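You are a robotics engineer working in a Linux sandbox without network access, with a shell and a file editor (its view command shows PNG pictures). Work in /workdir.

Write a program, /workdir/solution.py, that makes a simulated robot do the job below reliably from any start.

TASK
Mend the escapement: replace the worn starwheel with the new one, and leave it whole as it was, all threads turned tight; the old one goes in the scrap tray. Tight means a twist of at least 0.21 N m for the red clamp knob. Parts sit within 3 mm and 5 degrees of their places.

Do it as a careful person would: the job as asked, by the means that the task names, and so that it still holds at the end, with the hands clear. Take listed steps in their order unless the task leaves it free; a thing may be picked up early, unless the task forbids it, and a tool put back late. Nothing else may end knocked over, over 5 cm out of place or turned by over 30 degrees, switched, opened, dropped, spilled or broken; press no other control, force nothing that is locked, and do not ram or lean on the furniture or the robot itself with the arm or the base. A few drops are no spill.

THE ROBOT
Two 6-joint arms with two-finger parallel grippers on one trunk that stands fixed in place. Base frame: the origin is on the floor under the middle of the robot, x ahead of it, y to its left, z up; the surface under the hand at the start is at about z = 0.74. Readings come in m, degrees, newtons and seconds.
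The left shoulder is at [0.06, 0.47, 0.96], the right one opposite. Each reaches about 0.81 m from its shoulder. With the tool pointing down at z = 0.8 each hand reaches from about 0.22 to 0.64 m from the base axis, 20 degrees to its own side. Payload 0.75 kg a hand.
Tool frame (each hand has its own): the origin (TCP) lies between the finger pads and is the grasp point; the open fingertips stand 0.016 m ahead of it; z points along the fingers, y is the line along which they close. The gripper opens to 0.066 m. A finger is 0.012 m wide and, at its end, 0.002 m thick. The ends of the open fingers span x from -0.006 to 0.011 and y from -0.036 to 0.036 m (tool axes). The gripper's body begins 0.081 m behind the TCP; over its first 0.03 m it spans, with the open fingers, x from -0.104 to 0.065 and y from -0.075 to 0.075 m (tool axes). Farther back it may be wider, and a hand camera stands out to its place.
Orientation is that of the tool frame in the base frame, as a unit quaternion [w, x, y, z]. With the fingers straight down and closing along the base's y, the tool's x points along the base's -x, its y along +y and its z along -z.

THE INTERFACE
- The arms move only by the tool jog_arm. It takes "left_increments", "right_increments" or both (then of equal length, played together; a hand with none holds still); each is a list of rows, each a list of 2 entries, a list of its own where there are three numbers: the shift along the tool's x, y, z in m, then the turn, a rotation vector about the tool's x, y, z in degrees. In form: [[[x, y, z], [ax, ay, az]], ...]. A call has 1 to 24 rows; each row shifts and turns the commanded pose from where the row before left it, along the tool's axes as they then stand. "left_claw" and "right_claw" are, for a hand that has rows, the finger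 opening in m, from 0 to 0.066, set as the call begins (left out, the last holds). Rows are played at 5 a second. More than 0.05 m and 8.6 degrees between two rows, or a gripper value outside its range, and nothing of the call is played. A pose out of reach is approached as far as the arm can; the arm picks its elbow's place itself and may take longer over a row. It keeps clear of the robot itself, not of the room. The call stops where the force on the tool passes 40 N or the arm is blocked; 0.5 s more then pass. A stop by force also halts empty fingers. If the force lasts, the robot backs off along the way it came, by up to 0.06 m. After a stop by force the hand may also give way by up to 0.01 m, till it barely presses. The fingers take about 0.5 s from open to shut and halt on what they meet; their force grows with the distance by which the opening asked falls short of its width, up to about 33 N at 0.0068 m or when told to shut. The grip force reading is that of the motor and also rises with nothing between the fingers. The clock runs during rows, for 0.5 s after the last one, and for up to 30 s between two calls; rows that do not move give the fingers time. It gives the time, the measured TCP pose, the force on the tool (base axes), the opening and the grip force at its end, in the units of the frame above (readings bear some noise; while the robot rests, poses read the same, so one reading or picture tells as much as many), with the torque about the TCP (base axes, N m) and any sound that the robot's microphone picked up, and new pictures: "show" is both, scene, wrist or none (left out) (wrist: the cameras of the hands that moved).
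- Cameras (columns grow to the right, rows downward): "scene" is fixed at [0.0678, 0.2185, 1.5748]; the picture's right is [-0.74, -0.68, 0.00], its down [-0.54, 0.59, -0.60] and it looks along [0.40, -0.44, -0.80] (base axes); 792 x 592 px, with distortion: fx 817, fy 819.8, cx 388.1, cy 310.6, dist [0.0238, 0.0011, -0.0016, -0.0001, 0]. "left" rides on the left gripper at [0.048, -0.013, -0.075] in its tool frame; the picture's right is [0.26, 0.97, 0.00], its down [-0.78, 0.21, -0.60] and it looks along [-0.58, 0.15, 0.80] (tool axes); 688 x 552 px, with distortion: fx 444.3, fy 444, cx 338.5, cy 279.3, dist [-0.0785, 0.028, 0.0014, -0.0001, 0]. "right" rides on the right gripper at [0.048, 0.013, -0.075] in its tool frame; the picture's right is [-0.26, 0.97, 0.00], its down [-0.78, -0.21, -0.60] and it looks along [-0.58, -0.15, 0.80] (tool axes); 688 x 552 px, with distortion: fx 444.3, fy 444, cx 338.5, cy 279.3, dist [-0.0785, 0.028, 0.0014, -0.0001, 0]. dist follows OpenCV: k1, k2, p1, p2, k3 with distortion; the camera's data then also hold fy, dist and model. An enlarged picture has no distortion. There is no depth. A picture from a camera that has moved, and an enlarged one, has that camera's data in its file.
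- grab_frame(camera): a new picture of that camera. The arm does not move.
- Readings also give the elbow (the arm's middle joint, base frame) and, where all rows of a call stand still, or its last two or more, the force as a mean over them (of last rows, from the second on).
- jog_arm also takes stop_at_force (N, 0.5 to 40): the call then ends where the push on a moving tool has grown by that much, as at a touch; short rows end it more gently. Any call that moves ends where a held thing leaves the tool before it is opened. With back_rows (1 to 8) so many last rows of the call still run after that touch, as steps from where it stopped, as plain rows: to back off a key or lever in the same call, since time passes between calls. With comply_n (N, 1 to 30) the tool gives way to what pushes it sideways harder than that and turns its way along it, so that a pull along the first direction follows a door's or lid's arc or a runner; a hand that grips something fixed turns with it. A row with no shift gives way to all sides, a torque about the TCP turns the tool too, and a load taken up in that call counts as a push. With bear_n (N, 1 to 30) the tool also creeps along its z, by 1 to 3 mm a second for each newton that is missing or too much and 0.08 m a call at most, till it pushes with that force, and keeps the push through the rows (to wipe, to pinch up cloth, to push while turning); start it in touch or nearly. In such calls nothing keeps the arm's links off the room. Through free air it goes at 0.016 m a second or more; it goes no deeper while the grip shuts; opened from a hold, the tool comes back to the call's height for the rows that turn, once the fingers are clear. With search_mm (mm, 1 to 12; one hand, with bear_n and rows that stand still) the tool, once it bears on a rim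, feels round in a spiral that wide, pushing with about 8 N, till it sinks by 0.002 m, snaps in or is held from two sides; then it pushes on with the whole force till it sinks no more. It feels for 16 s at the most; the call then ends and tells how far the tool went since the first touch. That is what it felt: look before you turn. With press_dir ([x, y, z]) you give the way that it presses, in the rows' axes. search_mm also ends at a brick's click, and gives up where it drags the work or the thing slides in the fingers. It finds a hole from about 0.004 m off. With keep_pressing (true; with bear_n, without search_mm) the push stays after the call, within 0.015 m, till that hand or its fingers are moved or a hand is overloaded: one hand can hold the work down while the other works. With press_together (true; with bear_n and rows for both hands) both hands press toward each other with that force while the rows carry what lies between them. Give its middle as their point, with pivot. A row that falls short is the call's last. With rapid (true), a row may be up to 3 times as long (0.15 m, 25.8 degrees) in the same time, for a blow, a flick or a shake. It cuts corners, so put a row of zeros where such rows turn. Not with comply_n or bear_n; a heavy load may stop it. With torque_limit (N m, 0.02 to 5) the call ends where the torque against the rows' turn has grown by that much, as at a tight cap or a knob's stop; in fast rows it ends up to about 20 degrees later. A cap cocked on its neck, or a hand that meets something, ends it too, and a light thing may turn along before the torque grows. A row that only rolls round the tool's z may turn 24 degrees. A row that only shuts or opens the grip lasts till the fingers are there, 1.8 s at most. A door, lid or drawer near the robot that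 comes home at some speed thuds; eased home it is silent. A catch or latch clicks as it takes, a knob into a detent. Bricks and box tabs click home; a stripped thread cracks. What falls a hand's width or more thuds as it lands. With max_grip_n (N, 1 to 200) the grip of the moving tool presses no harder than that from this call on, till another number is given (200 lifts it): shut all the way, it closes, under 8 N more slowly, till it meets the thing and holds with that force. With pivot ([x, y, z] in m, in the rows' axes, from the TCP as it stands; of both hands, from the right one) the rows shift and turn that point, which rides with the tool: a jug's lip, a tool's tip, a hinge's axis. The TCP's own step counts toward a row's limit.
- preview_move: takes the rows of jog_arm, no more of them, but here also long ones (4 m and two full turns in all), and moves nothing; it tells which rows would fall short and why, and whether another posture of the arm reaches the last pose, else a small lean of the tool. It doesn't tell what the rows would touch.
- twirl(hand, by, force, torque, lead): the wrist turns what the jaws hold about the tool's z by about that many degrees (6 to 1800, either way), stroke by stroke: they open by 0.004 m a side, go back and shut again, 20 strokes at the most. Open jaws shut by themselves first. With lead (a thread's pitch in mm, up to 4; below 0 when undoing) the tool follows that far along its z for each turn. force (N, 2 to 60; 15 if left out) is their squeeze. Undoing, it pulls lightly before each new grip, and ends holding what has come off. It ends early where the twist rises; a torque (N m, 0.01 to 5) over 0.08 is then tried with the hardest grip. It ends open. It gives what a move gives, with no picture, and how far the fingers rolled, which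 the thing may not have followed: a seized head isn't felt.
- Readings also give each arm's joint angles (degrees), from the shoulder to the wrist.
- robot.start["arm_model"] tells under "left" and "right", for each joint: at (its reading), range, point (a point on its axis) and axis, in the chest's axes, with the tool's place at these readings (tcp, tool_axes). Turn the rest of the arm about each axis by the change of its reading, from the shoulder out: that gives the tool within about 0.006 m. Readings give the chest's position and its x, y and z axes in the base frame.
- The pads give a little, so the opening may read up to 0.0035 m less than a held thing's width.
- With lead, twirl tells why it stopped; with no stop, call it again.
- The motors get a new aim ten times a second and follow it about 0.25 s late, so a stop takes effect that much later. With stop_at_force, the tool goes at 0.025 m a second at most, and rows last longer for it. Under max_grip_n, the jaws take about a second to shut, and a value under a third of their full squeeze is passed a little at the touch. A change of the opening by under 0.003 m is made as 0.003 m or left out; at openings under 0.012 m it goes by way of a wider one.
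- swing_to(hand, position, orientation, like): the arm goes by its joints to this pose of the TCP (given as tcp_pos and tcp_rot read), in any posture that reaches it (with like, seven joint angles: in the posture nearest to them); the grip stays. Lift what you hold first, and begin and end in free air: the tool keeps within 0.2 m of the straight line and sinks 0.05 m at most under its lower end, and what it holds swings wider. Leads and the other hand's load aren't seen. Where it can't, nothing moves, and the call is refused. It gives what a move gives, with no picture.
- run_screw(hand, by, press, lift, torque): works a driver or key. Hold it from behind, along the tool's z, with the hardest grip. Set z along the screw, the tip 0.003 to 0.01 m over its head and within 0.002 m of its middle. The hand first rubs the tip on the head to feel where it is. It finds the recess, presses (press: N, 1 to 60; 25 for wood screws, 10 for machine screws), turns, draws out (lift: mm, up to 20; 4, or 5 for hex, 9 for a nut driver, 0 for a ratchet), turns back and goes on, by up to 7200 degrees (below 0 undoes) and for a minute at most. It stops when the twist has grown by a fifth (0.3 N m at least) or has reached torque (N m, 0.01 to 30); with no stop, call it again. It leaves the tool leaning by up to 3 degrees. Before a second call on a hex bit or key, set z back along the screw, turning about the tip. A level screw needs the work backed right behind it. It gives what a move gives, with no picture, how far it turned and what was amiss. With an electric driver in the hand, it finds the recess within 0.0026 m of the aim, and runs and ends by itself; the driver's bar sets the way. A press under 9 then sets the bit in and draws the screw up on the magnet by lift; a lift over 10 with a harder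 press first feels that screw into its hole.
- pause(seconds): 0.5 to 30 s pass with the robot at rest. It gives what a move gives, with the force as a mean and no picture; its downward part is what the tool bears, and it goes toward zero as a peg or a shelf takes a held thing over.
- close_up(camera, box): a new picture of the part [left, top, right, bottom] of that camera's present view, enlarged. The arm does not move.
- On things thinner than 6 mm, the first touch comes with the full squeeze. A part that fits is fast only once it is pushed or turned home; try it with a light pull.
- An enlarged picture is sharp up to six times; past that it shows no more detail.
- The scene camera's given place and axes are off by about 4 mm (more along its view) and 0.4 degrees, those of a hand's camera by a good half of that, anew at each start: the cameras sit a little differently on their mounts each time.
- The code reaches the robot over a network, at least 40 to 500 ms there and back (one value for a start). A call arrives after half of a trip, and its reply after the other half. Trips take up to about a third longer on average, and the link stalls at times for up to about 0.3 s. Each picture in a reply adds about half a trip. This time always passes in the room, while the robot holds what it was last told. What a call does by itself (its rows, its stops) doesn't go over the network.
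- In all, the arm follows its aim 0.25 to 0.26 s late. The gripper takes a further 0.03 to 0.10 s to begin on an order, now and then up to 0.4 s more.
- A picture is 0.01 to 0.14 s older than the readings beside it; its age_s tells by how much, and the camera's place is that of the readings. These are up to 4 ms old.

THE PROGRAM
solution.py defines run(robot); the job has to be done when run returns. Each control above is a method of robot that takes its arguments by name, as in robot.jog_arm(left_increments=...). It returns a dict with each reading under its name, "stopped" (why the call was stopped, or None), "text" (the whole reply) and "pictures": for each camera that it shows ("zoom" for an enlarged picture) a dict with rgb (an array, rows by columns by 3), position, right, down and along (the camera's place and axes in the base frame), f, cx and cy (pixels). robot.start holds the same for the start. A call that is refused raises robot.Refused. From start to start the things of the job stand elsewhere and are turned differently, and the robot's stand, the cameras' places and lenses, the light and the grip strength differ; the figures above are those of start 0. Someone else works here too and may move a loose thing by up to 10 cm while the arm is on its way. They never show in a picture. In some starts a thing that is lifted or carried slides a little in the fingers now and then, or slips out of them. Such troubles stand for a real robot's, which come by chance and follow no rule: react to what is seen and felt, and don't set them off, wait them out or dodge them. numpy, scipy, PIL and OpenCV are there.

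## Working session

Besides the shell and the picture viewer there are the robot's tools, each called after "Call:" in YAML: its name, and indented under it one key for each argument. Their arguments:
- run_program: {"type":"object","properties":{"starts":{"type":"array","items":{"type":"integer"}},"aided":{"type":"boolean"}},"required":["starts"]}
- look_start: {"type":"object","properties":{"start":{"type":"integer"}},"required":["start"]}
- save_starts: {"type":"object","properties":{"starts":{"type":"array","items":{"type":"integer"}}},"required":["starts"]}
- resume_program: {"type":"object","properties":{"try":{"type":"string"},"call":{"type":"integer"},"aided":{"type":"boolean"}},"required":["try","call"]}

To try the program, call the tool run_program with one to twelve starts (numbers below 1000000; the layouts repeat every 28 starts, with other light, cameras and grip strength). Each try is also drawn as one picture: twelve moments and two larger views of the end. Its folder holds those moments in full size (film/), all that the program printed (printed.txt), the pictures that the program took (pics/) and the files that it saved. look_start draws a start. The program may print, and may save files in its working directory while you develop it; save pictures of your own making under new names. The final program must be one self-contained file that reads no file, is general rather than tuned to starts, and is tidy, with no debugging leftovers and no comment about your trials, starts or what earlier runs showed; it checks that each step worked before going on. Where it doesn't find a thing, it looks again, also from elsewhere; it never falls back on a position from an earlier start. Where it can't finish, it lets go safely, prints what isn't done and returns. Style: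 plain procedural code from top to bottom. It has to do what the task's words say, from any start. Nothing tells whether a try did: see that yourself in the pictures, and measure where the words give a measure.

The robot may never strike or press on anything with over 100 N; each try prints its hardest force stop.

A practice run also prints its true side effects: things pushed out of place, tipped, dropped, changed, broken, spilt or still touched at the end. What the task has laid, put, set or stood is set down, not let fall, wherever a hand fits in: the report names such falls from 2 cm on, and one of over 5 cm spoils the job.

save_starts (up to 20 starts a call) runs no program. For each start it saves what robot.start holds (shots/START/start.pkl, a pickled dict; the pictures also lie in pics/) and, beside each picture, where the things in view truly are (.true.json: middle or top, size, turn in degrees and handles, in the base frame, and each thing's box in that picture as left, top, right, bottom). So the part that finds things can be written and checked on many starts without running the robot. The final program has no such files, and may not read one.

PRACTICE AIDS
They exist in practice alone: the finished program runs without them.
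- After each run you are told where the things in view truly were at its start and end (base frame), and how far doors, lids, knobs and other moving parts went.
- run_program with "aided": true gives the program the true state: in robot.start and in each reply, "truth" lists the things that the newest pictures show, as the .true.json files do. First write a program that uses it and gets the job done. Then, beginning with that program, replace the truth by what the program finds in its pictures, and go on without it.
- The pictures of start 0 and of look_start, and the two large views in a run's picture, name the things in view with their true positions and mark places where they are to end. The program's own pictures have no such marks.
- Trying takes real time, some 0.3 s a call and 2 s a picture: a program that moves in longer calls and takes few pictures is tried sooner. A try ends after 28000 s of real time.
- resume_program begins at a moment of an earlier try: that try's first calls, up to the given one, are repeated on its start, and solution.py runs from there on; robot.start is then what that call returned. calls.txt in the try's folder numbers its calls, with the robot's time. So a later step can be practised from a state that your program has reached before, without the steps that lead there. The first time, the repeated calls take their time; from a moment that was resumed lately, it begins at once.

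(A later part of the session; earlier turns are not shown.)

```bash
cd /workdir && ls -la . src dev && wc -l src/* && cat dev/build.py && grep -n "def free_spots" -A 90 src/*.py | head -160
```

```text
.:
total 104
drwxr-xr-x   8 agent agent  4096 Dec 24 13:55 .
drwxr-xr-x  22 root  root   4096 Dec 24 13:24 ..
drwxr-xr-x   2 agent agent  4096 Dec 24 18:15 dev
drwxr-xr-x   2 agent agent  4096 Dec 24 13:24 pics
drwxr-xr-x 151 agent agent  4096 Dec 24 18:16 runs
drwxr-xr-x  30 agent agent  4096 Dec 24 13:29 shots
-rw-r--r--   1 agent agent 70694 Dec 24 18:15 solution.py
drwxr-xr-x   2 agent agent  4096 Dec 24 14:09 src
drwxr-xr-x   3 agent agent  4096 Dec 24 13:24 start0

dev:
total 136
drwxr-xr-x 2 agent agent 4096 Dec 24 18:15 .
drwxr-xr-x 8 agent agent 4096 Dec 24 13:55 ..
-rw-r--r-- 1 agent agent  956 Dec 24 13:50 P.pkl
-rw-r--r-- 1 agent agent  224 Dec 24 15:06 all.py
-rw-r--r-- 1 agent agent 1316 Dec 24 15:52 amb.py
-rw-r--r-- 1 agent agent 5040 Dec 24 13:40 arm0.py
-rw-r--r-- 1 agent agent 2565 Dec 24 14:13 ba.py
-rw-r--r-- 1 agent agent  887 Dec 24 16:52 brief.py
-rw-r--r-- 1 agent agent 1118 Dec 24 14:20 build.py
-rw-r--r-- 1 agent agent 1820 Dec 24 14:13 dbg.py
-rw-r--r-- 1 agent agent 1255 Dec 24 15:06 digest.py
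-rw-r--r-- 1 agent agent  166 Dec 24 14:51 ed.py
-rw-r--r-- 1 agent agent  284 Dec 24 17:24 ends.py
-rw-r--r-- 1 agent agent 9662 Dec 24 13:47 fing.pkl
-rw-r--r-- 1 agent agent 1101 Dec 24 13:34 kin0.py
-rw-r--r-- 1 agent agent 1109 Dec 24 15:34 knob.py
-rw-r--r-- 1 agent agent  228 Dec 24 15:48 lay.py
-rw-r--r-- 1 agent agent 1224 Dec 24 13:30 lib0.py
-rw-r--r-- 1 agent agent 3223 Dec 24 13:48 models.py
-rw-r--r-- 1 agent agent  581 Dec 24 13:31 mont.py
-rw-r--r-- 1 agent agent  457 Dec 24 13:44 mount.pkl
-rw-r--r-- 1 agent agent 1529 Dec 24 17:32 plans.py
-rw-r--r-- 1 agent agent  639 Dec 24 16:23 seatcheck.py
-rw-r--r-- 1 agent agent  911 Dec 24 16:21 show.py
-rw-r--r-- 1 agent agent  818 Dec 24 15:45 slides.py
-rw-r--r-- 1 agent agent  803 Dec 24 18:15 t_drop.py
-rw-r--r-- 1 agent agent 2429 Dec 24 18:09 t_odd.py
-rw-r--r-- 1 agent agent 1025 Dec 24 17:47 t_prev.py
-rw-r--r-- 1 agent agent 9333 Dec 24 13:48 vis.py

src:
total 88
drwxr-xr-x 2 agent agent  4096 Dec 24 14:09 .
drwxr-xr-x 8 agent agent  4096 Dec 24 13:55 ..
-rw-r--r-- 1 agent agent  3886 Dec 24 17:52 a_geom.py
-rw-r--r-- 1 agent agent  4053 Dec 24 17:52 b_parts.py
-rw-r--r-- 1 agent agent  7775 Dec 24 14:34 c_vision.py
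-rw-r--r-- 1 agent agent  9394 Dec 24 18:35 d_arm.py
-rw-r--r-- 1 agent agent  3202 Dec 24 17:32 dev_hooks.py
-rw-r--r-- 1 agent agent  9131 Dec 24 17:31 e_look.py
-rw-r--r-- 1 agent agent 12239 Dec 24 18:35 f_survey.py
-rw-r--r-- 1 agent agent 10278 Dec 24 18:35 g_hands.py
-rw-r--r-- 1 agent agent 10024 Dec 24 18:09 h_task.py
  129 src/a_geom.py
   73 src/b_parts.py
  149 src/c_vision.py
  204 src/d_arm.py
   51 src/dev_hooks.py
  161 src/e_look.py
  235 src/f_survey.py
  218 src/g_hands.py
  249 src/h_task.py
 1469 total
import sys, glob
# build.py [final] [task file]
final = 'final' in sys.argv
task = [a for a in sys.argv[1:] if a.endswith('.py')]
files = sorted(f for f in glob.glob('/workdir/src/[a-z]_*.py'))
text = ''.join(open(f).read() for f in files)
if final:
    text = ''.join(l for l in text.splitlines(True) if not l.rstrip().endswith('# DEV'))
else:
    text += open('/workdir/src/dev_hooks.py').read() + ''.join('\n' + open(t).read() for t in task)
state = [a for a in sys.argv[1:] if a.endswith('.pkl')]
if state:
    import base64, zlib
    text += f'''
import base64, zlib
def restore(robot):
    job = pickle.loads(zlib.decompress(base64.b64decode({base64.b64encode(zlib.compress(open(state[0], "rb").read()))!r})))
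    job['robot'] = robot; begin(job); COUNT[0] = {int(state[0].split('_')[-1][:-4])}
    for arm in job['arms']:
        if arm['hand'] + '_tcp_pos' in robot.start: take_reading(arm, robot.start)
        else: take_reading(arm, job['robot'].pause(seconds=0.5))
    return job
'''
open('/workdir/solution.py', 'w').write(text)
compile(text, 'solution.py', 'exec')
print(len(text.splitlines()), 'lines')
src/f_survey.py:215:def free_spots(job, name):
src/f_survey.py-216-    """Level poses on the bare table with room for a part and the fingers, the handiest first.
src/f_survey.py-217-    The knob is easily knocked over, so it keeps away from the housing; and the way to a spot had better not lead past loose things."""
src/f_survey.py-218-    W, size = job['at'][HOUSING], PARTS[name]['size']
src/f_survey.py-219-    room = cv2.distanceTransform(job['table'].astype(np.uint8), cv2.DIST_L2, 5) * CELL + 0.008
src/f_survey.py-220-    handy = np.linalg.norm(GRID - W[:3, 3], axis=-1) + 0.6 * (GRID[..., 0] - W[0, 3] + 0.05).clip(0) + 40 * (STAND + 0.16 - GRID[..., 0]).clip(0) ** 2
src/f_survey.py-221-    if name == KNOB:
src/f_survey.py-222-        handy += 3 * (0.12 - gap_to(job, HOUSING, GRID)).clip(0)
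src/f_survey.py-223-    for other in [other for other in job['at'] if other != name]:
src/f_survey.py-224-        room = np.minimum(room, gap_to(job, other, GRID) - 0.006)
src/f_survey.py-225-        if other != HOUSING and job['place'][other] != SEATED:
src/f_survey.py-226-            passing = np.min([gap_to(job, other, GRID + s * (W[:3, 3] - GRID)) for s in np.linspace(0, 0.8, 8)], 0)
src/f_survey.py-227-            handy += 2 * (size[1] + 0.05 * (other == KNOB) - passing).clip(0)
src/f_survey.py-228-    spots = []
src/f_survey.py-229-    for yaw in (0, 90, -90) if name == GUARD else (0,):
src/f_survey.py-230-        along = np.round((W @ turn('z', yaw))[:2, 1] * (size[1] - size[0]) / CELL).astype(int)
src/f_survey.py-231-        spare = np.min([np.roll(room, k * along, (0, 1)) for k in (-1, 0, 1)], 0) - size[0] - 0.016
src/f_survey.py-232-        cost = handy - 3 * spare.clip(None, 0.015) + abs(yaw) / 3000
src/f_survey.py-233-        fits, facing = spare[::4, ::4] > 0, turn('z', yaw_of(W) + yaw)
src/f_survey.py-234-        spots += [(c, shift(*p) @ facing) for c, p in zip(cost[::4, ::4][fits], GRID[::4, ::4][fits])]
src/f_survey.py-235-    return [T for _, T in sorted(spots, key=lambda item: item[0])]
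```

```bash
cd /workdir && cat src/a_geom.py src/b_parts.py src/c_vision.py src/d_arm.py
```

```text
from functools import lru_cache
from itertools import chain, product

import numpy as np
import cv2
from scipy.spatial.transform import Rotation

MM = 0.001
DEG = np.pi / 180

# ---------------------------------------------------------------- poses


def pose_of(pos=(0, 0, 0), rot=np.eye(3)):
    T = np.eye(4)
    T[:3, :3], T[:3, 3] = rot, pos
    return T


def turn(axis, degrees):
    return from_twist(np.eye(6)[3 + 'xyz'.index(axis)] * degrees * DEG)


def shift(x, y, z):
    return pose_of((x, y, z))


def inv(T):
    return pose_of(-T[:3, :3].T @ T[:3, 3], T[:3, :3].T)


def from_twist(v):
    return pose_of(v[:3], cv2.Rodrigues(np.array(v[3:], float))[0])


def to_twist(T):
    return np.r_[T[:3, 3], Rotation.from_matrix(T[:3, :3]).as_rotvec()]


def carry(T, points):
    return np.asarray(points) @ T[:3, :3].T + T[:3, 3]


def spread(millimetres, degrees):
    return np.diag(np.r_[np.array(millimetres) * MM, np.array(degrees) * DEG] ** 2)


def unit(v):
    return v / (np.linalg.norm(v, axis=-1, keepdims=True) + 1e-12)


def raised(T, by):
    return shift(0, 0, by) @ T


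def turned(T, yaws):
    return [T @ turn('z', yaw) for yaw in yaws]


def yaw_of(T):
    return np.arctan2(T[..., 1, 0] - T[..., 0, 1], T[..., 0, 0] + T[..., 1, 1]) / DEG


def tilt_of(T):
    return np.arccos(T[..., 2, 2].clip(-1, 1)) / DEG


def wrapped(angle, period=360):
    return (angle + period / 2) % period - period / 2


def level(T, z):
    return shift(T[0, 3], T[1, 3], z) @ turn('z', yaw_of(T))

# ---------------------------------------------------------------- shapes


TONES = np.array([[-1 / 3, -1 / 3, -1 / 3], [1 / 3, 1 / 3, 1 / 3], [0.5, 0.5, -1], [1, -1, 0], [-1, 1, 0], [1, 0, -1]], np.float32)
PLAIN, DARK, LIGHT, YELLOW, RED, GREEN, ORANGE = range(-1, 6)
NEVER, NEAR, ALWAYS = range(3)


def circle(r, x=0.0, y=0.0, n=40):
    a = np.arange(n) * 2 * np.pi / n
    return np.c_[x + r * np.cos(a), y + r * np.sin(a)]


def box(a, b, cut=0.0, x=0.0, y=0.0):
    half = [(a, b - cut), (a - cut, b), (cut - a, b), (-a, b - cut)] if cut else [(a, b), (-a, b)]
    return np.vstack([half, -np.array(half)]) + (x, y)


def rim(outline, z, up, tone, pitch=2.0, crease=NEAR, flare=0.0, bevel=0.0):
    """Samples along a level outline (mm): point, tangent, the two faces' normals, tone, and whether it shows as a crease."""
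    rows = []
    for a, b in zip(outline, np.roll(outline, -1, 0)):
        t = unit(b - a)
        out, n = np.array([t[1], -t[0]]), max(1, int(round(np.linalg.norm(b - a) / pitch)))
        for s in (np.arange(n) + 0.5) / n:
            rows.append([*(a + s * (b - a)) * MM, z * MM, *t, 0, *unit(np.r_[bevel * out, up]), *unit(np.r_[out, flare]), tone, crease])
    return rows


def walls(low, z0, high, z1):
    """Corners of two like outlines at two heights, and the normals of the walls between them."""
    A, B = np.c_[low, np.full(len(low), z0)] * MM, np.c_[high, np.full(len(high), z1)] * MM
    return A, B, unit(np.cross(unit(np.roll(A, -1, 0) - A), unit(B - A)))


def uprights(low, z0, high, z1, tone, pitch=2.0):
    A, B, N = walls(low, z0, high, z1)
    n = max(1, int(round((z1 - z0) / pitch)))
    return [[*(a + (k + 0.5) / n * (b - a)), *unit(b - a), *n1, *n2, tone, 0]
            for a, b, n1, n2 in zip(A, B, np.roll(N, 1, 0), N) if np.cross(n1, n2)[2] > 0 for k in range(n)]


def prism(outline, z0, z1, tone, pitch=2.0):
    return rim(outline, z1, 1, tone, pitch) + rim(outline, z0, -1, tone, pitch) + uprights(outline, z0, outline, z1, tone, pitch)


def solid(low, z0, z1, high=None):
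    """The planes round a convex prism or frustum (mm), for telling what it hides."""
    A, B, N = walls(low, z0, low if high is None else high, z1)
    return np.vstack([np.c_[N, (N * A).sum(1)], [0, 0, 1, z1 * MM], [0, 0, -1, -z0 * MM]])


def shape(edges, solids):
    return {'edges': np.array(edges, float), 'solids': solids}


def placed(body, T):
    E, R = body['edges'].copy(), T[:3, :3]
    E[:, :3] = carry(T, E[:, :3])
    for k in (3, 6, 9):
        E[:, k:k + 3] = E[:, k:k + 3] @ R.T
    return shape(E, [np.c_[p[:, :3] @ R.T, p[:, 3] + p[:, :3] @ R.T @ T[:3, 3]] for p in body['solids']])


def joined(*bodies):
    return shape(np.vstack([b['edges'] for b in bodies]), [s for b in bodies for s in b['solids']])


@lru_cache
def fingers_shape(gap):
    edges, solids = [], []
    for side in (1, -1):
        def section(x0, x1, y0, y1):
            corners = np.array([(x1, y0), (x1, y1), (x0, y1), (x0, y0)]) + (0, gap / MM / 2)
            return corners if side > 0 else (corners * (1, -1))[::-1]
        tip, root = section(-1.15, 8.9, 0.1, 1.8), section(-17.05, 18.05, 4.4, 21)
        edges += rim(tip, 15.2, 1, DARK, 0.7, NEVER, 0.1) + uprights(root, -30, tip, 15.2, DARK, 1.5)
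        solids += [solid(root, -30, 15.2, tip), solid(section(-32, 27, 5, 45), -75, -30, root), solid(section(0, 30, 6, 45), -75, -42)]
    return shape(edges, solids)


def housing_shape():
    plate, block, shaft = box(55.05, 80.15), box(39.95, 62, 3.9), box(4, 4)
    edges = prism(plate, 0, 7.5, DARK, 3) + rim(block, 34, 1, PLAIN, 3) + uprights(block, 7.5, block, 34, PLAIN, 3)
    edges += rim(circle(28.95, n=60)[::-1], 34, 1, PLAIN, 3) + rim(shaft, 42, 1, PLAIN, 1.6) + uprights(shaft, 34, shaft, 42, PLAIN)
    solids = [solid(plate, 0, 7.5), solid(block, 7.5, 34), solid(shaft, 34, 42)]
    for side, top in ((1, 46.2), (-1, 54.3)):
        rail, peg = box(22.5, 2.33, 0, 62.5, 6.52 * side), circle(3, 0, 44.1 * side, 16)
        edges += rim(rail, 34.1, 1, PLAIN, 3) + uprights(peg, 34, peg, top - 1, PLAIN) + rim(circle(1.95, 0, 44.1 * side, 8), top, 1, PLAIN, flare=1)
        solids += [solid(rail, 18, 34.1), solid(peg[::2], 34, top - 1)]
    return shape(edges, solids)


def guard_shape():
    slab = box(24.95, 56, 4.95)
    edges = prism(slab, 0, 11, YELLOW, 2.5) + rim(circle(18.25)[::-1], 11, 1, YELLOW, 3, ALWAYS)
    for y in (-44.1, 44.1):
        edges += rim(circle(3.7, 0, y, 16)[::-1], 11, 1, YELLOW, 2, ALWAYS)
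    return shape(edges, [np.vstack([solid(slab, 0, 11), [*-side, 0, -17.6 * MM]]) for side in circle(1, n=10)])


def knob_shape():
    a = np.arange(60) * np.pi / 30
    head, stem = (13.85 + 1.08 * np.cos(5 * a))[:, None] * np.c_[np.cos(a), np.sin(a)], circle(8, n=24)
    edges = rim(head, 23.9, 1, RED, 2, NEVER) + rim(head, 13.9, -1, RED, 2, NEVER, bevel=0.6) + uprights(head, 13.9, head, 23.9, RED)
    edges += rim(0.94 * head, 12.2, -1, RED, 2, NEVER, -1 / 0.6) + rim(stem, 0, -1, RED) + uprights(stem, 0, stem, 12.2, RED)
    edges += rim(circle(6.2, n=24)[::-1], 25.2, 1, RED, 2, ALWAYS, 5) + rim(circle(3.36, n=16)[::-1], 25.2, 1, LIGHT, 2, ALWAYS, 5)
    return shape(edges, [solid(circle(12.85, n=15), 13.9, 23.9), solid(circle(8, n=12), 0, 13.9)])


def wheel_shape(tone, notch, radius=27.5, pitch=26.5):
    x = (radius ** 2 - notch ** 2 + pitch ** 2) / (2 * pitch)
    a, b = np.arccos(x / radius), np.arccos((x - pitch) / notch)
    s, t = np.linspace(-b, b - 2 * np.pi, 7), np.linspace(a, np.pi / 4 - a, 6)[1:]
    tooth = np.r_[np.c_[pitch + notch * np.cos(s), notch * np.sin(s)], radius * np.c_[np.cos(t), np.sin(t)]]
    teeth, hub = [tooth @ turn('z', 45 * k)[:2, :2].T for k in range(8)], circle(11.1, n=32)
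    disc = np.vstack([tooth[:-1] for tooth in teeth])
    edges = rim(disc, 7.55, 1, tone, 5) + rim(disc, 0, -1, tone, 5) + rim(circle(10.83, n=32), 30, 1, PLAIN) + uprights(hub, 7.55, hub, 30, PLAIN)
    edges += rim(box(5, 5)[::-1], 30, 1, LIGHT, 1.25, ALWAYS, 5)
    solids = [solid(np.r_[[[0, 0]], tooth[[6, 9, 11]]], 0, 7.55) for tooth in teeth]
    return shape(edges, solids + [solid(circle(pitch - notch, n=16), 0, 7.55), solid(hub[::2], 7.55, 30)])


def tray_shape():
    low, top = box(58, 47.9, 4.8), box(59.8, 49.9, 4.8)
    edges = rim(top, 26, 1, ORANGE, 2.5, NEVER) + rim(low, 0, -1, ORANGE, 2.5, NEVER) + uprights(low, 0, top, 26, ORANGE, 2.5)
    return shape(edges, [solid(low, 0, 26, top)])

# ---------------------------------------------------------------- pictures


NARROW, WIDE = (8, 5, 3, 2, 2), (14, 10, 6, 4, 3, 2, 2)


def project(pic, X):
    x, y = (X[:, :2] / np.maximum(X[:, 2:], 1e-3)).T
    k1, k2, p1, p2, k3 = pic.get('dist', np.zeros(5))
    r2 = np.minimum(x * x + y * y, 2.0)
    g = 1 + r2 * (k1 + r2 * (k2 + r2 * k3))
    u = x * g + 2 * p1 * x * y + p2 * (r2 + 2 * x * x)
    v = y * g + 2 * p2 * x * y + p1 * (r2 + 2 * y * y)
    return np.c_[pic['f'] * u + pic['cx'], pic.get('fy', pic['f']) * v + pic['cy']]


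def rays(pic, uv):
    K = np.array([[pic['f'], 0, pic['cx']], [0, pic.get('fy', pic['f']), pic['cy']], [0, 0, 1.0]])
    xy = cv2.undistortPoints(np.asarray(uv, float).reshape(-1, 1, 2), K, np.asarray(pic.get('dist', np.zeros(5)), float))[:, 0]
    return np.c_[xy, np.ones(len(xy))]


def stated_pose(pic):
    return pose_of(pic['position'], Rotation.from_matrix(np.array([pic['right'], pic['down'], pic['along']]).T).as_matrix())


def hidden(X, body, T, grow):
    """Which points (camera frame) lie behind a body that stands at T, grown by a margin."""
    eye, P = inv(T)[:3, 3], carry(inv(T), X)
    out = np.zeros(len(X), bool)
    for planes in body['solids']:
        room = planes[:, 3] + grow - planes[:, :3] @ eye
        rate = (P - eye) @ planes[:, :3].T
        s = room / np.where(np.abs(rate) < 1e-12, 1e-12, rate)
        out |= np.where(rate < 0, s, 0).max(1).clip(0) < np.where(rate >= 0, s, 1).min(1).clip(None, 1)
    return out


def seen_edges(pic, body, T, others, creases):
    """The body's edge samples that are in view: index, pixel, outward normal, tone, and whether the edge is sure to show."""
    E, R = body['edges'], T[:3, :3]
    X = carry(T, E[:, :3])
    n1, n2 = E[:, 6:9] @ R.T, E[:, 9:12] @ R.T
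    f1, f2 = (n1 * X).sum(1) < 0, (n2 * X).sum(1) < 0
    k = np.flatnonzero(((f1 != f2) | (f1 & f2 & (E[:, 13] > 1 - creases))) & (X[:, 2] > 0.02))
    uv = project(pic, X[k])
    h, w = pic['rgb'].shape[:2]
    k = k[(uv > 3).all(1) & (uv < (w - 4, h - 4)).all(1)]
    k = k[~hidden(X[k], body, T, -0.25 * MM)]
    for other, To, grow in others:
        k = k[~hidden(X[k], other, To, grow)]
    uv = project(pic, X[k])
    t = unit(project(pic, X[k] + 1e-4 * E[k, 3:6] @ R.T) - uv)
    n = np.c_[t[:, 1], -t[:, 0]]
    away = n2[k] + n1[k] * np.where(f1[k] != f2[k], 1, -(n1[k] * n2[k]).sum(1))[:, None]
    n *= np.where(((project(pic, X[k] + 1e-4 * away) - uv) * n).sum(1) < 0, -1, 1)[:, None]
    sure = (f1[k] != f2[k]) | (E[k, 13] == ALWAYS)
    return k, uv, n, np.where(sure, E[k, 12], PLAIN).astype(int), sure


def smooth(pic, sigma):
    if sigma not in pic:
        pic[sigma] = cv2.GaussianBlur(pic['rgb'].astype(np.float32), (0, 0), sigma)
    return pic[sigma]


def find_steps(pic, uv, n, tone, reach):
    """Along each normal, the offset (pixels) and strength of the best step in that edge's tone."""
    s = np.arange(-reach - 1.5, reach + 1.6, 0.5)
    at = (uv[:, None] + s[None, :, None] * n[:, None]).astype(np.float32)
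    side = np.c_[n[:, 1], -n[:, 0]][:, None].astype(np.float32)
    strip = sum(cv2.remap(smooth(pic, 0.7), at + d * side, None, cv2.INTER_LINEAR, borderMode=cv2.BORDER_REPLICATE) for d in (-1, 0, 1)) / 3
    step = strip[:, :-4] - strip[:, 4:]
    g = np.where(tone[:, None] < 0, np.abs(step.mean(2)), (step * TONES[tone][:, None]).sum(2))
    peak = (g[:, 1:-1] >= g[:, :-2]) & (g[:, 1:-1] > g[:, 2:]) & (g[:, 1:-1] > 3)
    s = s[3:-3]
    merit = np.where(peak, np.sqrt(g[:, 1:-1].clip(0)) * np.exp(-0.5 * (s / reach) ** 2), 0)
    j, i = merit.argmax(1), np.arange(len(uv))
    a, b, c = g[i, j], g[i, j + 1], g[i, j + 2]
    return s[j] + 0.25 * ((a - c) / np.minimum(a - 2 * b + c, -1e-6)).clip(-1, 1), np.where(merit[i, j] > 0, b, 0)


def fit(pic, body, T0, doubt, others=(), start=None, reaches=NARROW):
    """Pull a body's pose (camera frame) onto the picture's edges. doubt: the guess's covariance along and about the body's axes.
    Gives the pose, the doubt left, the share of the outline that was found and the number of samples that agree."""
    T, prior = T0 if start is None else start, np.linalg.inv(doubt)
    for reach in reaches:
        k, uv, n, tone, sure = seen_edges(pic, body, T, others, reach <= 3)
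        if len(k) < 12:
            return {'pose': T0, 'doubt': doubt, 'share': 0.0, 'count': 0}
        offset, strength = find_steps(pic, uv, n, tone, reach)
        goal, P = uv + offset[:, None] * n, body['edges'][k, :3]
        for cut in (1.5, 1.0, 0.7, 0.5):
            X = carry(T, P)
            miss = ((goal - project(pic, X)) * n).sum(1)
            g = (np.c_[n, -(n * X[:, :2]).sum(1) / X[:, 2]] * pic['f'] / X[:, 2:]) @ T[:3, :3]
            A = np.c_[g, np.cross(P, g)]
            w = np.minimum(strength / 15, 1) * (1 - np.minimum(np.abs(miss) / (cut * reach + 0.5), 1) ** 2) ** 2 / max(2, reach / 2) ** 2
            known = A.T @ (A * w[:, None]) + prior
            T = T @ from_twist(np.linalg.solve(known, A.T @ (w * miss) - prior @ to_twist(inv(T0) @ T)))
    good = (np.abs(miss) < 1.0) & (strength > 5)
    return {'pose': T, 'doubt': np.linalg.inv(known), 'share': good[sure].sum() / max(1, sure.sum()), 'count': int(good.sum())}


def sweep(pic, body, poses, others, span):
    """Try the body's outline in each pose at all shifts within span pixels; gives the shifted poses, the best first."""
    cell = int(np.clip(span / 12, 1, 3))
    m = int(span / cell) + 1
    img = cv2.resize(smooth(pic, 0.7 * cell), None, fx=1 / cell, fy=1 / cell, interpolation=cv2.INTER_AREA)
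    grads = np.stack([cv2.Sobel(img, -1, 1, 0) @ TONES.T, cv2.Sobel(img, -1, 0, 1) @ TONES.T], -1) / 8
    grads = np.pad(grads.transpose(2, 0, 1, 3), ((0, 0), (m, m + 1), (m, m + 1), (0, 0)))
    found = []
    for T in poses:
        k, uv, n, tone, _ = seen_edges(pic, body, T, others, False)
        score = np.zeros((2 * m + 1, 2 * m + 1))
        for (u, v), normal, t in zip((uv / cell).astype(int), n, tone):
            step = np.tanh(-(grads[max(t, 0), v:v + 2 * m + 1, u:u + 2 * m + 1] @ normal) / 8)
            score += step if t != PLAIN else 0.5 * np.abs(step)
        if len(k):
            move = (np.array(np.unravel_index(score.argmax(), score.shape))[::-1] - m) * cell
            a, b = unit(rays(pic, [uv.mean(0), uv.mean(0) + move]))
            T = from_twist(np.r_[0, 0, 0, np.cross(a, b)]) @ T
        found.append((-score.max() / np.sqrt(len(k) + 1), T))
    return [T for _, T in sorted(found, key=lambda item: item[0])]


def colours(pic):
    """Hue, saturation and brightness, with the picture's greys made neutral and 1 bright."""
    if 'hsv' not in pic:
        greys = smooth(pic, 0.7)[::6, ::6].reshape(-1, 3)
        greys = greys[(greys.min(1) > 0.7 * greys.max(1)) & (greys.max(1) > 70) & (greys.max(1) < 245)]
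        white = np.median(greys, 0) if len(greys) > 200 else np.full(3, 130)
        pic['hsv'] = cv2.cvtColor((smooth(pic, 0.7) / white).astype(np.float32), cv2.COLOR_RGB2HSV)
    return pic['hsv']


def patches(pic, C, hue, z):
    """Where patches of a hue lie if they are at the height z, and their areas (square metres)."""
    h, s, v = cv2.split(colours(pic))
    mask = (((h - hue[0]) % 360 < hue[1] - hue[0]) & (s > hue[2]) & (v > 0.15)).astype(np.uint8)
    mask = cv2.morphologyEx(cv2.morphologyEx(mask, cv2.MORPH_OPEN, np.ones((3, 3))), cv2.MORPH_CLOSE, np.ones((7, 7)))
    _, _, stats, middles = cv2.connectedComponentsWithStats(mask)
    found = []
    for pixels, middle in zip(stats[1:, 4], middles[1:]):
        ray = C[:3, :3] @ rays(pic, middle)[0]
        depth = (z - C[2, 3]) / min(ray[2], -1e-6)
        if pixels > 25 and 0 < depth < 2:
            found.append((C[:3, 3] + depth * ray, pixels * (depth / pic['f']) ** 2))
    return found

# ---------------------------------------------------------------- arms


JOINTS = [0, 1, 3, 4, 5, 6]
DOWN = pose_of(rot=np.diag([-1.0, 1.0, -1.0]))
STILL = [[0, 0, 0], [0, 0, 0]]
OPEN = 0.066
REACH, STAND = 0.61, 0.164
MOUNT_DOUBT = spread([2.3] * 3, [0.23] * 3)


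class Setback(Exception):
    """A step went wrong in a way that a fresh look and another try may mend."""


def make_arm(robot, hand):
    start, model = robot.start, robot.start['arm_model'][hand]
    chest = pose_of(start['chest position'], np.array(start['chest axes']).T)
    arm = {'robot': robot, 'hand': hand, 'side': 1 if hand == 'left' else -1, 'load': None, 'slipped': False, 'parked': False, 'placed': False,
           'at': np.array(model['at'])[JOINTS] * DEG,
           'point': carry(chest, np.array(model['point'])[JOINTS]), 'axis': unit(np.array(model['axis'])[JOINTS] @ chest[:3, :3].T),
           'home': chest @ pose_of(model['tcp'], Rotation.from_matrix(np.array(model['tool_axes']).T).as_matrix()),
           'error': np.zeros(9), 'error_doubt': np.diag(np.r_[np.array([0.8, 1, 1.5, 2.5, 2.5, 2.5]) * DEG, [7 * MM] * 2, 4 * MM] ** 2),
           'band': np.c_[[0, -0.8, 0.4, 0, -0.2, 0], [0.16, 0.85, 0.15, 0.12, 0.08, 0.05]] * DEG,
           'band_doubt': np.array([np.diag([0.5, h]) * DEG ** 2 for h in (0.005, 0.1, 0.01, 0.003, 0.003, 0.001)]),
           'mount_doubt': MOUNT_DOUBT}
    take_reading(arm, start)
    arm['aim'] = forward(arm, arm['q'])[0]
    arm['mount'] = arm['stated_mount'] = inv(arm['aim']) @ stated_pose(arm['pic'])
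    return arm


def forward(arm, q):
    T, axes, points = np.eye(4), [], []
    for axis, point, angle in zip(arm['axis'], arm['point'], q - arm['at']):
        axes.append(T[:3, :3] @ axis)
        points.append(carry(T, point))
        R = cv2.Rodrigues(axis * angle)[0]
        T = T @ pose_of(point - R @ point, R)
    T = T @ arm['home']
    return T, np.vstack([np.cross(axes, T[:3, 3] - np.array(points)).T, np.transpose(axes)])


def way_to(T, goal):
    return np.r_[goal[:3, 3] - T[:3, 3], cv2.Rodrigues(goal[:3, :3] @ T[:3, :3].T)[0][:, 0]]


def tool(arm, q=None):
    """Where the tool truly is: the readings with the errors that the camera has shown."""
    return shift(*arm['error'][6:]) @ forward(arm, (arm['q'] if q is None else q) + arm['error'][:6])[0]


def camera(arm):
    return tool(arm) @ arm['mount']


def joints_for(arm, goal, q):
    """The readings at which the tool truly has a pose. The arm is never quite stretched: the tool leans instead."""
    goal, weight = shift(*-arm['error'][6:]) @ goal, np.array([1, 1, 1, 0.1, 0.1, 0.1])
    low, high = np.array([-999, -999, 19, -999, -999, -999]) * DEG, np.array([999, 68.5, 999, 999, 999, 999]) * DEG
    for _ in range(60):
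        T, J = forward(arm, q + arm['error'][:6])
        J, miss = J * weight[:, None], way_to(T, goal) * weight
        for _ in range(2):
            step = np.linalg.solve(J.T @ J + 2e-6 * np.eye(6), J.T @ miss)
            J = J * ~((q <= low) & (step < 0) | (q >= high) & (step > 0))
        q = (q + step * min(1, 0.3 / (np.abs(step).max() + 1e-12))).clip(low, high)
        if np.abs(step).max() < 2e-5:
            break
    return q


def posture_for(arm, goal):
    q = joints_for(arm, goal, np.r_[arm['q'][:5], 0])
    q[5] = (q[5] + np.pi) % (2 * np.pi) - np.pi
    return q


def take_reading(arm, reply):
    hand = arm['hand']
    q = np.array(reply[hand + '_joint angles'])[JOINTS] * DEG
    T, J = forward(arm, q)
    arm['q'] = q + np.linalg.pinv(J[:3]) @ (reply[hand + '_tcp_pos'] - T[:3, 3])
    arm['gap'], arm['reply'] = reply[hand + '_finger_gap'], reply
    arm['pic'] = dict(reply['pictures'][hand]) if hand in reply.get('pictures', {}) else None


def picture(arm):
    if arm['pic'] is None:
        play(arm, [], still=1, show='wrist')
    return arm['pic']


def play(arm, aims, claw=None, still=0, show='none', **options):
    """Send commanded poses as rows. False if the robot stopped the call."""
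    rows, T = [], arm['aim']
    for aim in aims:
        v = to_twist(inv(T) @ aim)
        roll_only = np.abs(v[:5]).max() < 1e-6
        n = int(max(np.linalg.norm(v[:3]) / 0.048, np.linalg.norm(v[3:]) / ((23.9 if roll_only else 8.4) * DEG))) + 1
        for k in range(n):
            step = to_twist(inv(from_twist(v * k / n)) @ from_twist(v * (k + 1) / n)).round(7)
            rows.append([step[:3].tolist(), (step[3:] / DEG).tolist()])
        T = aim
    rows += [STILL] * still
    if claw is not None:
        options[arm['hand'] + '_claw'] = float(claw)
    for k in range(0, len(rows), 24):
        reply = arm['robot'].jog_arm(**{arm['hand'] + '_increments': rows[k:k + 24]}, show=show if k + 24 >= len(rows) else 'none', **options)
        take_reading(arm, reply)
        arm['dev_aim'] = T if k + 24 >= len(rows) else None  # DEV
        remark(arm)  # DEV
        if reply['stopped'] or 'out of reach' in reply['text']:
            arm['aim'] = forward(arm, arm['q'])[0]
            arm['band_doubt'][:, 0, 0] += DEG ** 2
            if 'left the tool' in str(reply['stopped']):
                arm['slipped'] = True
                raise Setback(f"something slipped out of the {arm['hand']} hand")
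            return False
    arm['aim'] = T
    return True


def move(arm, goal, pace=0.03, free=True, wiggle=0, **options):
    """Straight to a true pose. Each joint is ordered past its goal by its friction band, which free moves keep learning.
    A wiggle (degrees of roll) at the end brings the arm to rest nearer to its order."""
    start, end = tool(arm), posture_for(arm, goal)
    if np.linalg.norm((tool(arm, end) - goal)[:3, 3]) > 0.008:
        raise Setback(f"the {arm['hand']} hand does not reach its goal")
    roll = np.clip(end[5], -172 * DEG, 172 * DEG) - arm['q'][5]
    way = way_to(start, tool(arm, np.r_[end[:5], arm['q'][5]]))
    n = int(max(np.linalg.norm(way[:3]) / pace, np.linalg.norm(way_to(start, goal)[3:]) / (7 * DEG), (abs(roll) - np.linalg.norm(way[3:])) / (7 * DEG))) + 1
    qs = [arm['q']]
    for k in range(1, n + 1):
        qs.append(joints_for(arm, pose_of(start[:3, 3] + way[:3] * k / n, cv2.Rodrigues(way[3:] * k / n)[0] @ start[:3, :3]), qs[-1]))
    qs = np.array(qs)
    qs[:, 5] += np.linspace(0, roll, n + 1)
    sides = np.sign(np.diff(qs, axis=0)) * (np.abs(np.diff(qs, axis=0)) > 0.03 * DEG / n)
    aims = [forward(arm, q)[0] for q in qs[1:] + arm['band'][:, 0] + sides * arm['band'][:, 1]]
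    done = play(arm, aims + turned(aims[-1], [wiggle, -wiggle, wiggle, 0] if wiggle else []), **options)
    far = np.linalg.norm(way[:3]) + 0.05 * abs(roll)
    arm['error_doubt'] += np.diag(np.r_[[1.5 * DEG] * 6, [8 * MM] * 3] ** 2) * far ** 2
    if done and free:
        arm['band_doubt'] += np.diag([(0.015 * DEG) ** 2 + (3 * DEG * far) ** 2, (0.003 * DEG) ** 2 + (0.3 * DEG * far) ** 2])
        for j in np.flatnonzero(sides[-1]):
            h, P = np.array([1, sides[-1, j]]), arm['band_doubt'][j]
            gain = P @ h / (h @ P @ h + ((0.06, 0.15, 0.2, 0.08, 0.12, 0.1)[j] * (1 if wiggle else 2) * DEG + 2 * DEG * far) ** 2)
            arm['band'][j] += gain * (qs[-1, j] - arm['q'][j])
            arm['band_doubt'][j] = P - np.outer(gain, h @ P)
        arm['band'][:, 1] = arm['band'][:, 1].clip(0, 1.6 * DEG)
    return done


def settle(arm, goal, within=1.2 * MM, tries=4, **options):
    for _ in range(tries):
        move(arm, goal, wiggle=1.5, **options)
        miss = way_to(tool(arm), goal)
        note('      miss', miss[:3] / MM, miss[3:] / DEG)  # DEV
        if np.linalg.norm(miss[:3] * (1, 1, 0.4)) < within:
            return True
    return False


def grip(arm, gap, **options):
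    play(arm, [], claw=gap, still=3, **options)


def hand_pose(point, yaw, lean=0.0):
    """The tool at a point, its camera looking along yaw, its fingers leaning that way."""
    return shift(*point) @ turn('z', yaw) @ turn('y', -lean) @ DOWN


def bearing(arm, point):
    d = point - arm['point'][1]
    return np.arctan2(d[..., 1], d[..., 0]) / DEG


def strain(arm, T):
    """How awkward tool poses are for an arm: stretched, twisted, leaning or close to the robot's stand. Infinite if out of reach."""
    tcp = T[..., :3, 3] - arm['error'][6:]
    wrist = tcp - 0.2 * T[..., :3, 2] - arm['point'][1]
    far = np.maximum(np.linalg.norm(wrist, axis=-1), np.linalg.norm(wrist + (0, 0, 0.035), axis=-1))
    x, y, z = np.moveaxis(T[..., 0, :3], -1, 0)
    room = tcp[..., 0] - np.maximum(-0.046 * x, 0.09 * x) - 0.081 * np.abs(y) - np.maximum(0.08 * z, 0.2 * z - 0.024) - STAND
    twist, tilt = np.abs(wrapped(yaw_of(T @ DOWN) - bearing(arm, tcp))), tilt_of(T @ DOWN)
    cost = twist / 30 + tilt / 8 + ((far - 0.57).clip(0) / 0.01) ** 2 + ((0.025 - room).clip(0) / 0.008) ** 2
    return np.where((far > REACH) | (room < -0.005) | (twist > 150) | (tilt > np.minimum(52, 110 * far)), np.inf, cost)


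def roll_of(arm):
    return arm['q'][5] * forward(arm, arm['q'])[1][5, 5] / DEG


def roll(arm, to, pace=23, **options):
    """Turn the last joint alone, counter-clockwise from above as the angle grows."""
    by = to - roll_of(arm)
    arm['error_doubt'][5, 5] += (0.002 * by * DEG) ** 2
    return play(arm, turned(arm['aim'], np.linspace(0, -by, int(abs(by) / pace) + 2)[1:]), **options)


def relax(arm):
    """Stop pushing: order each joint to where it is."""
    play(arm, [forward(arm, arm['q'] + arm['band'][:, 0])[0]])
```

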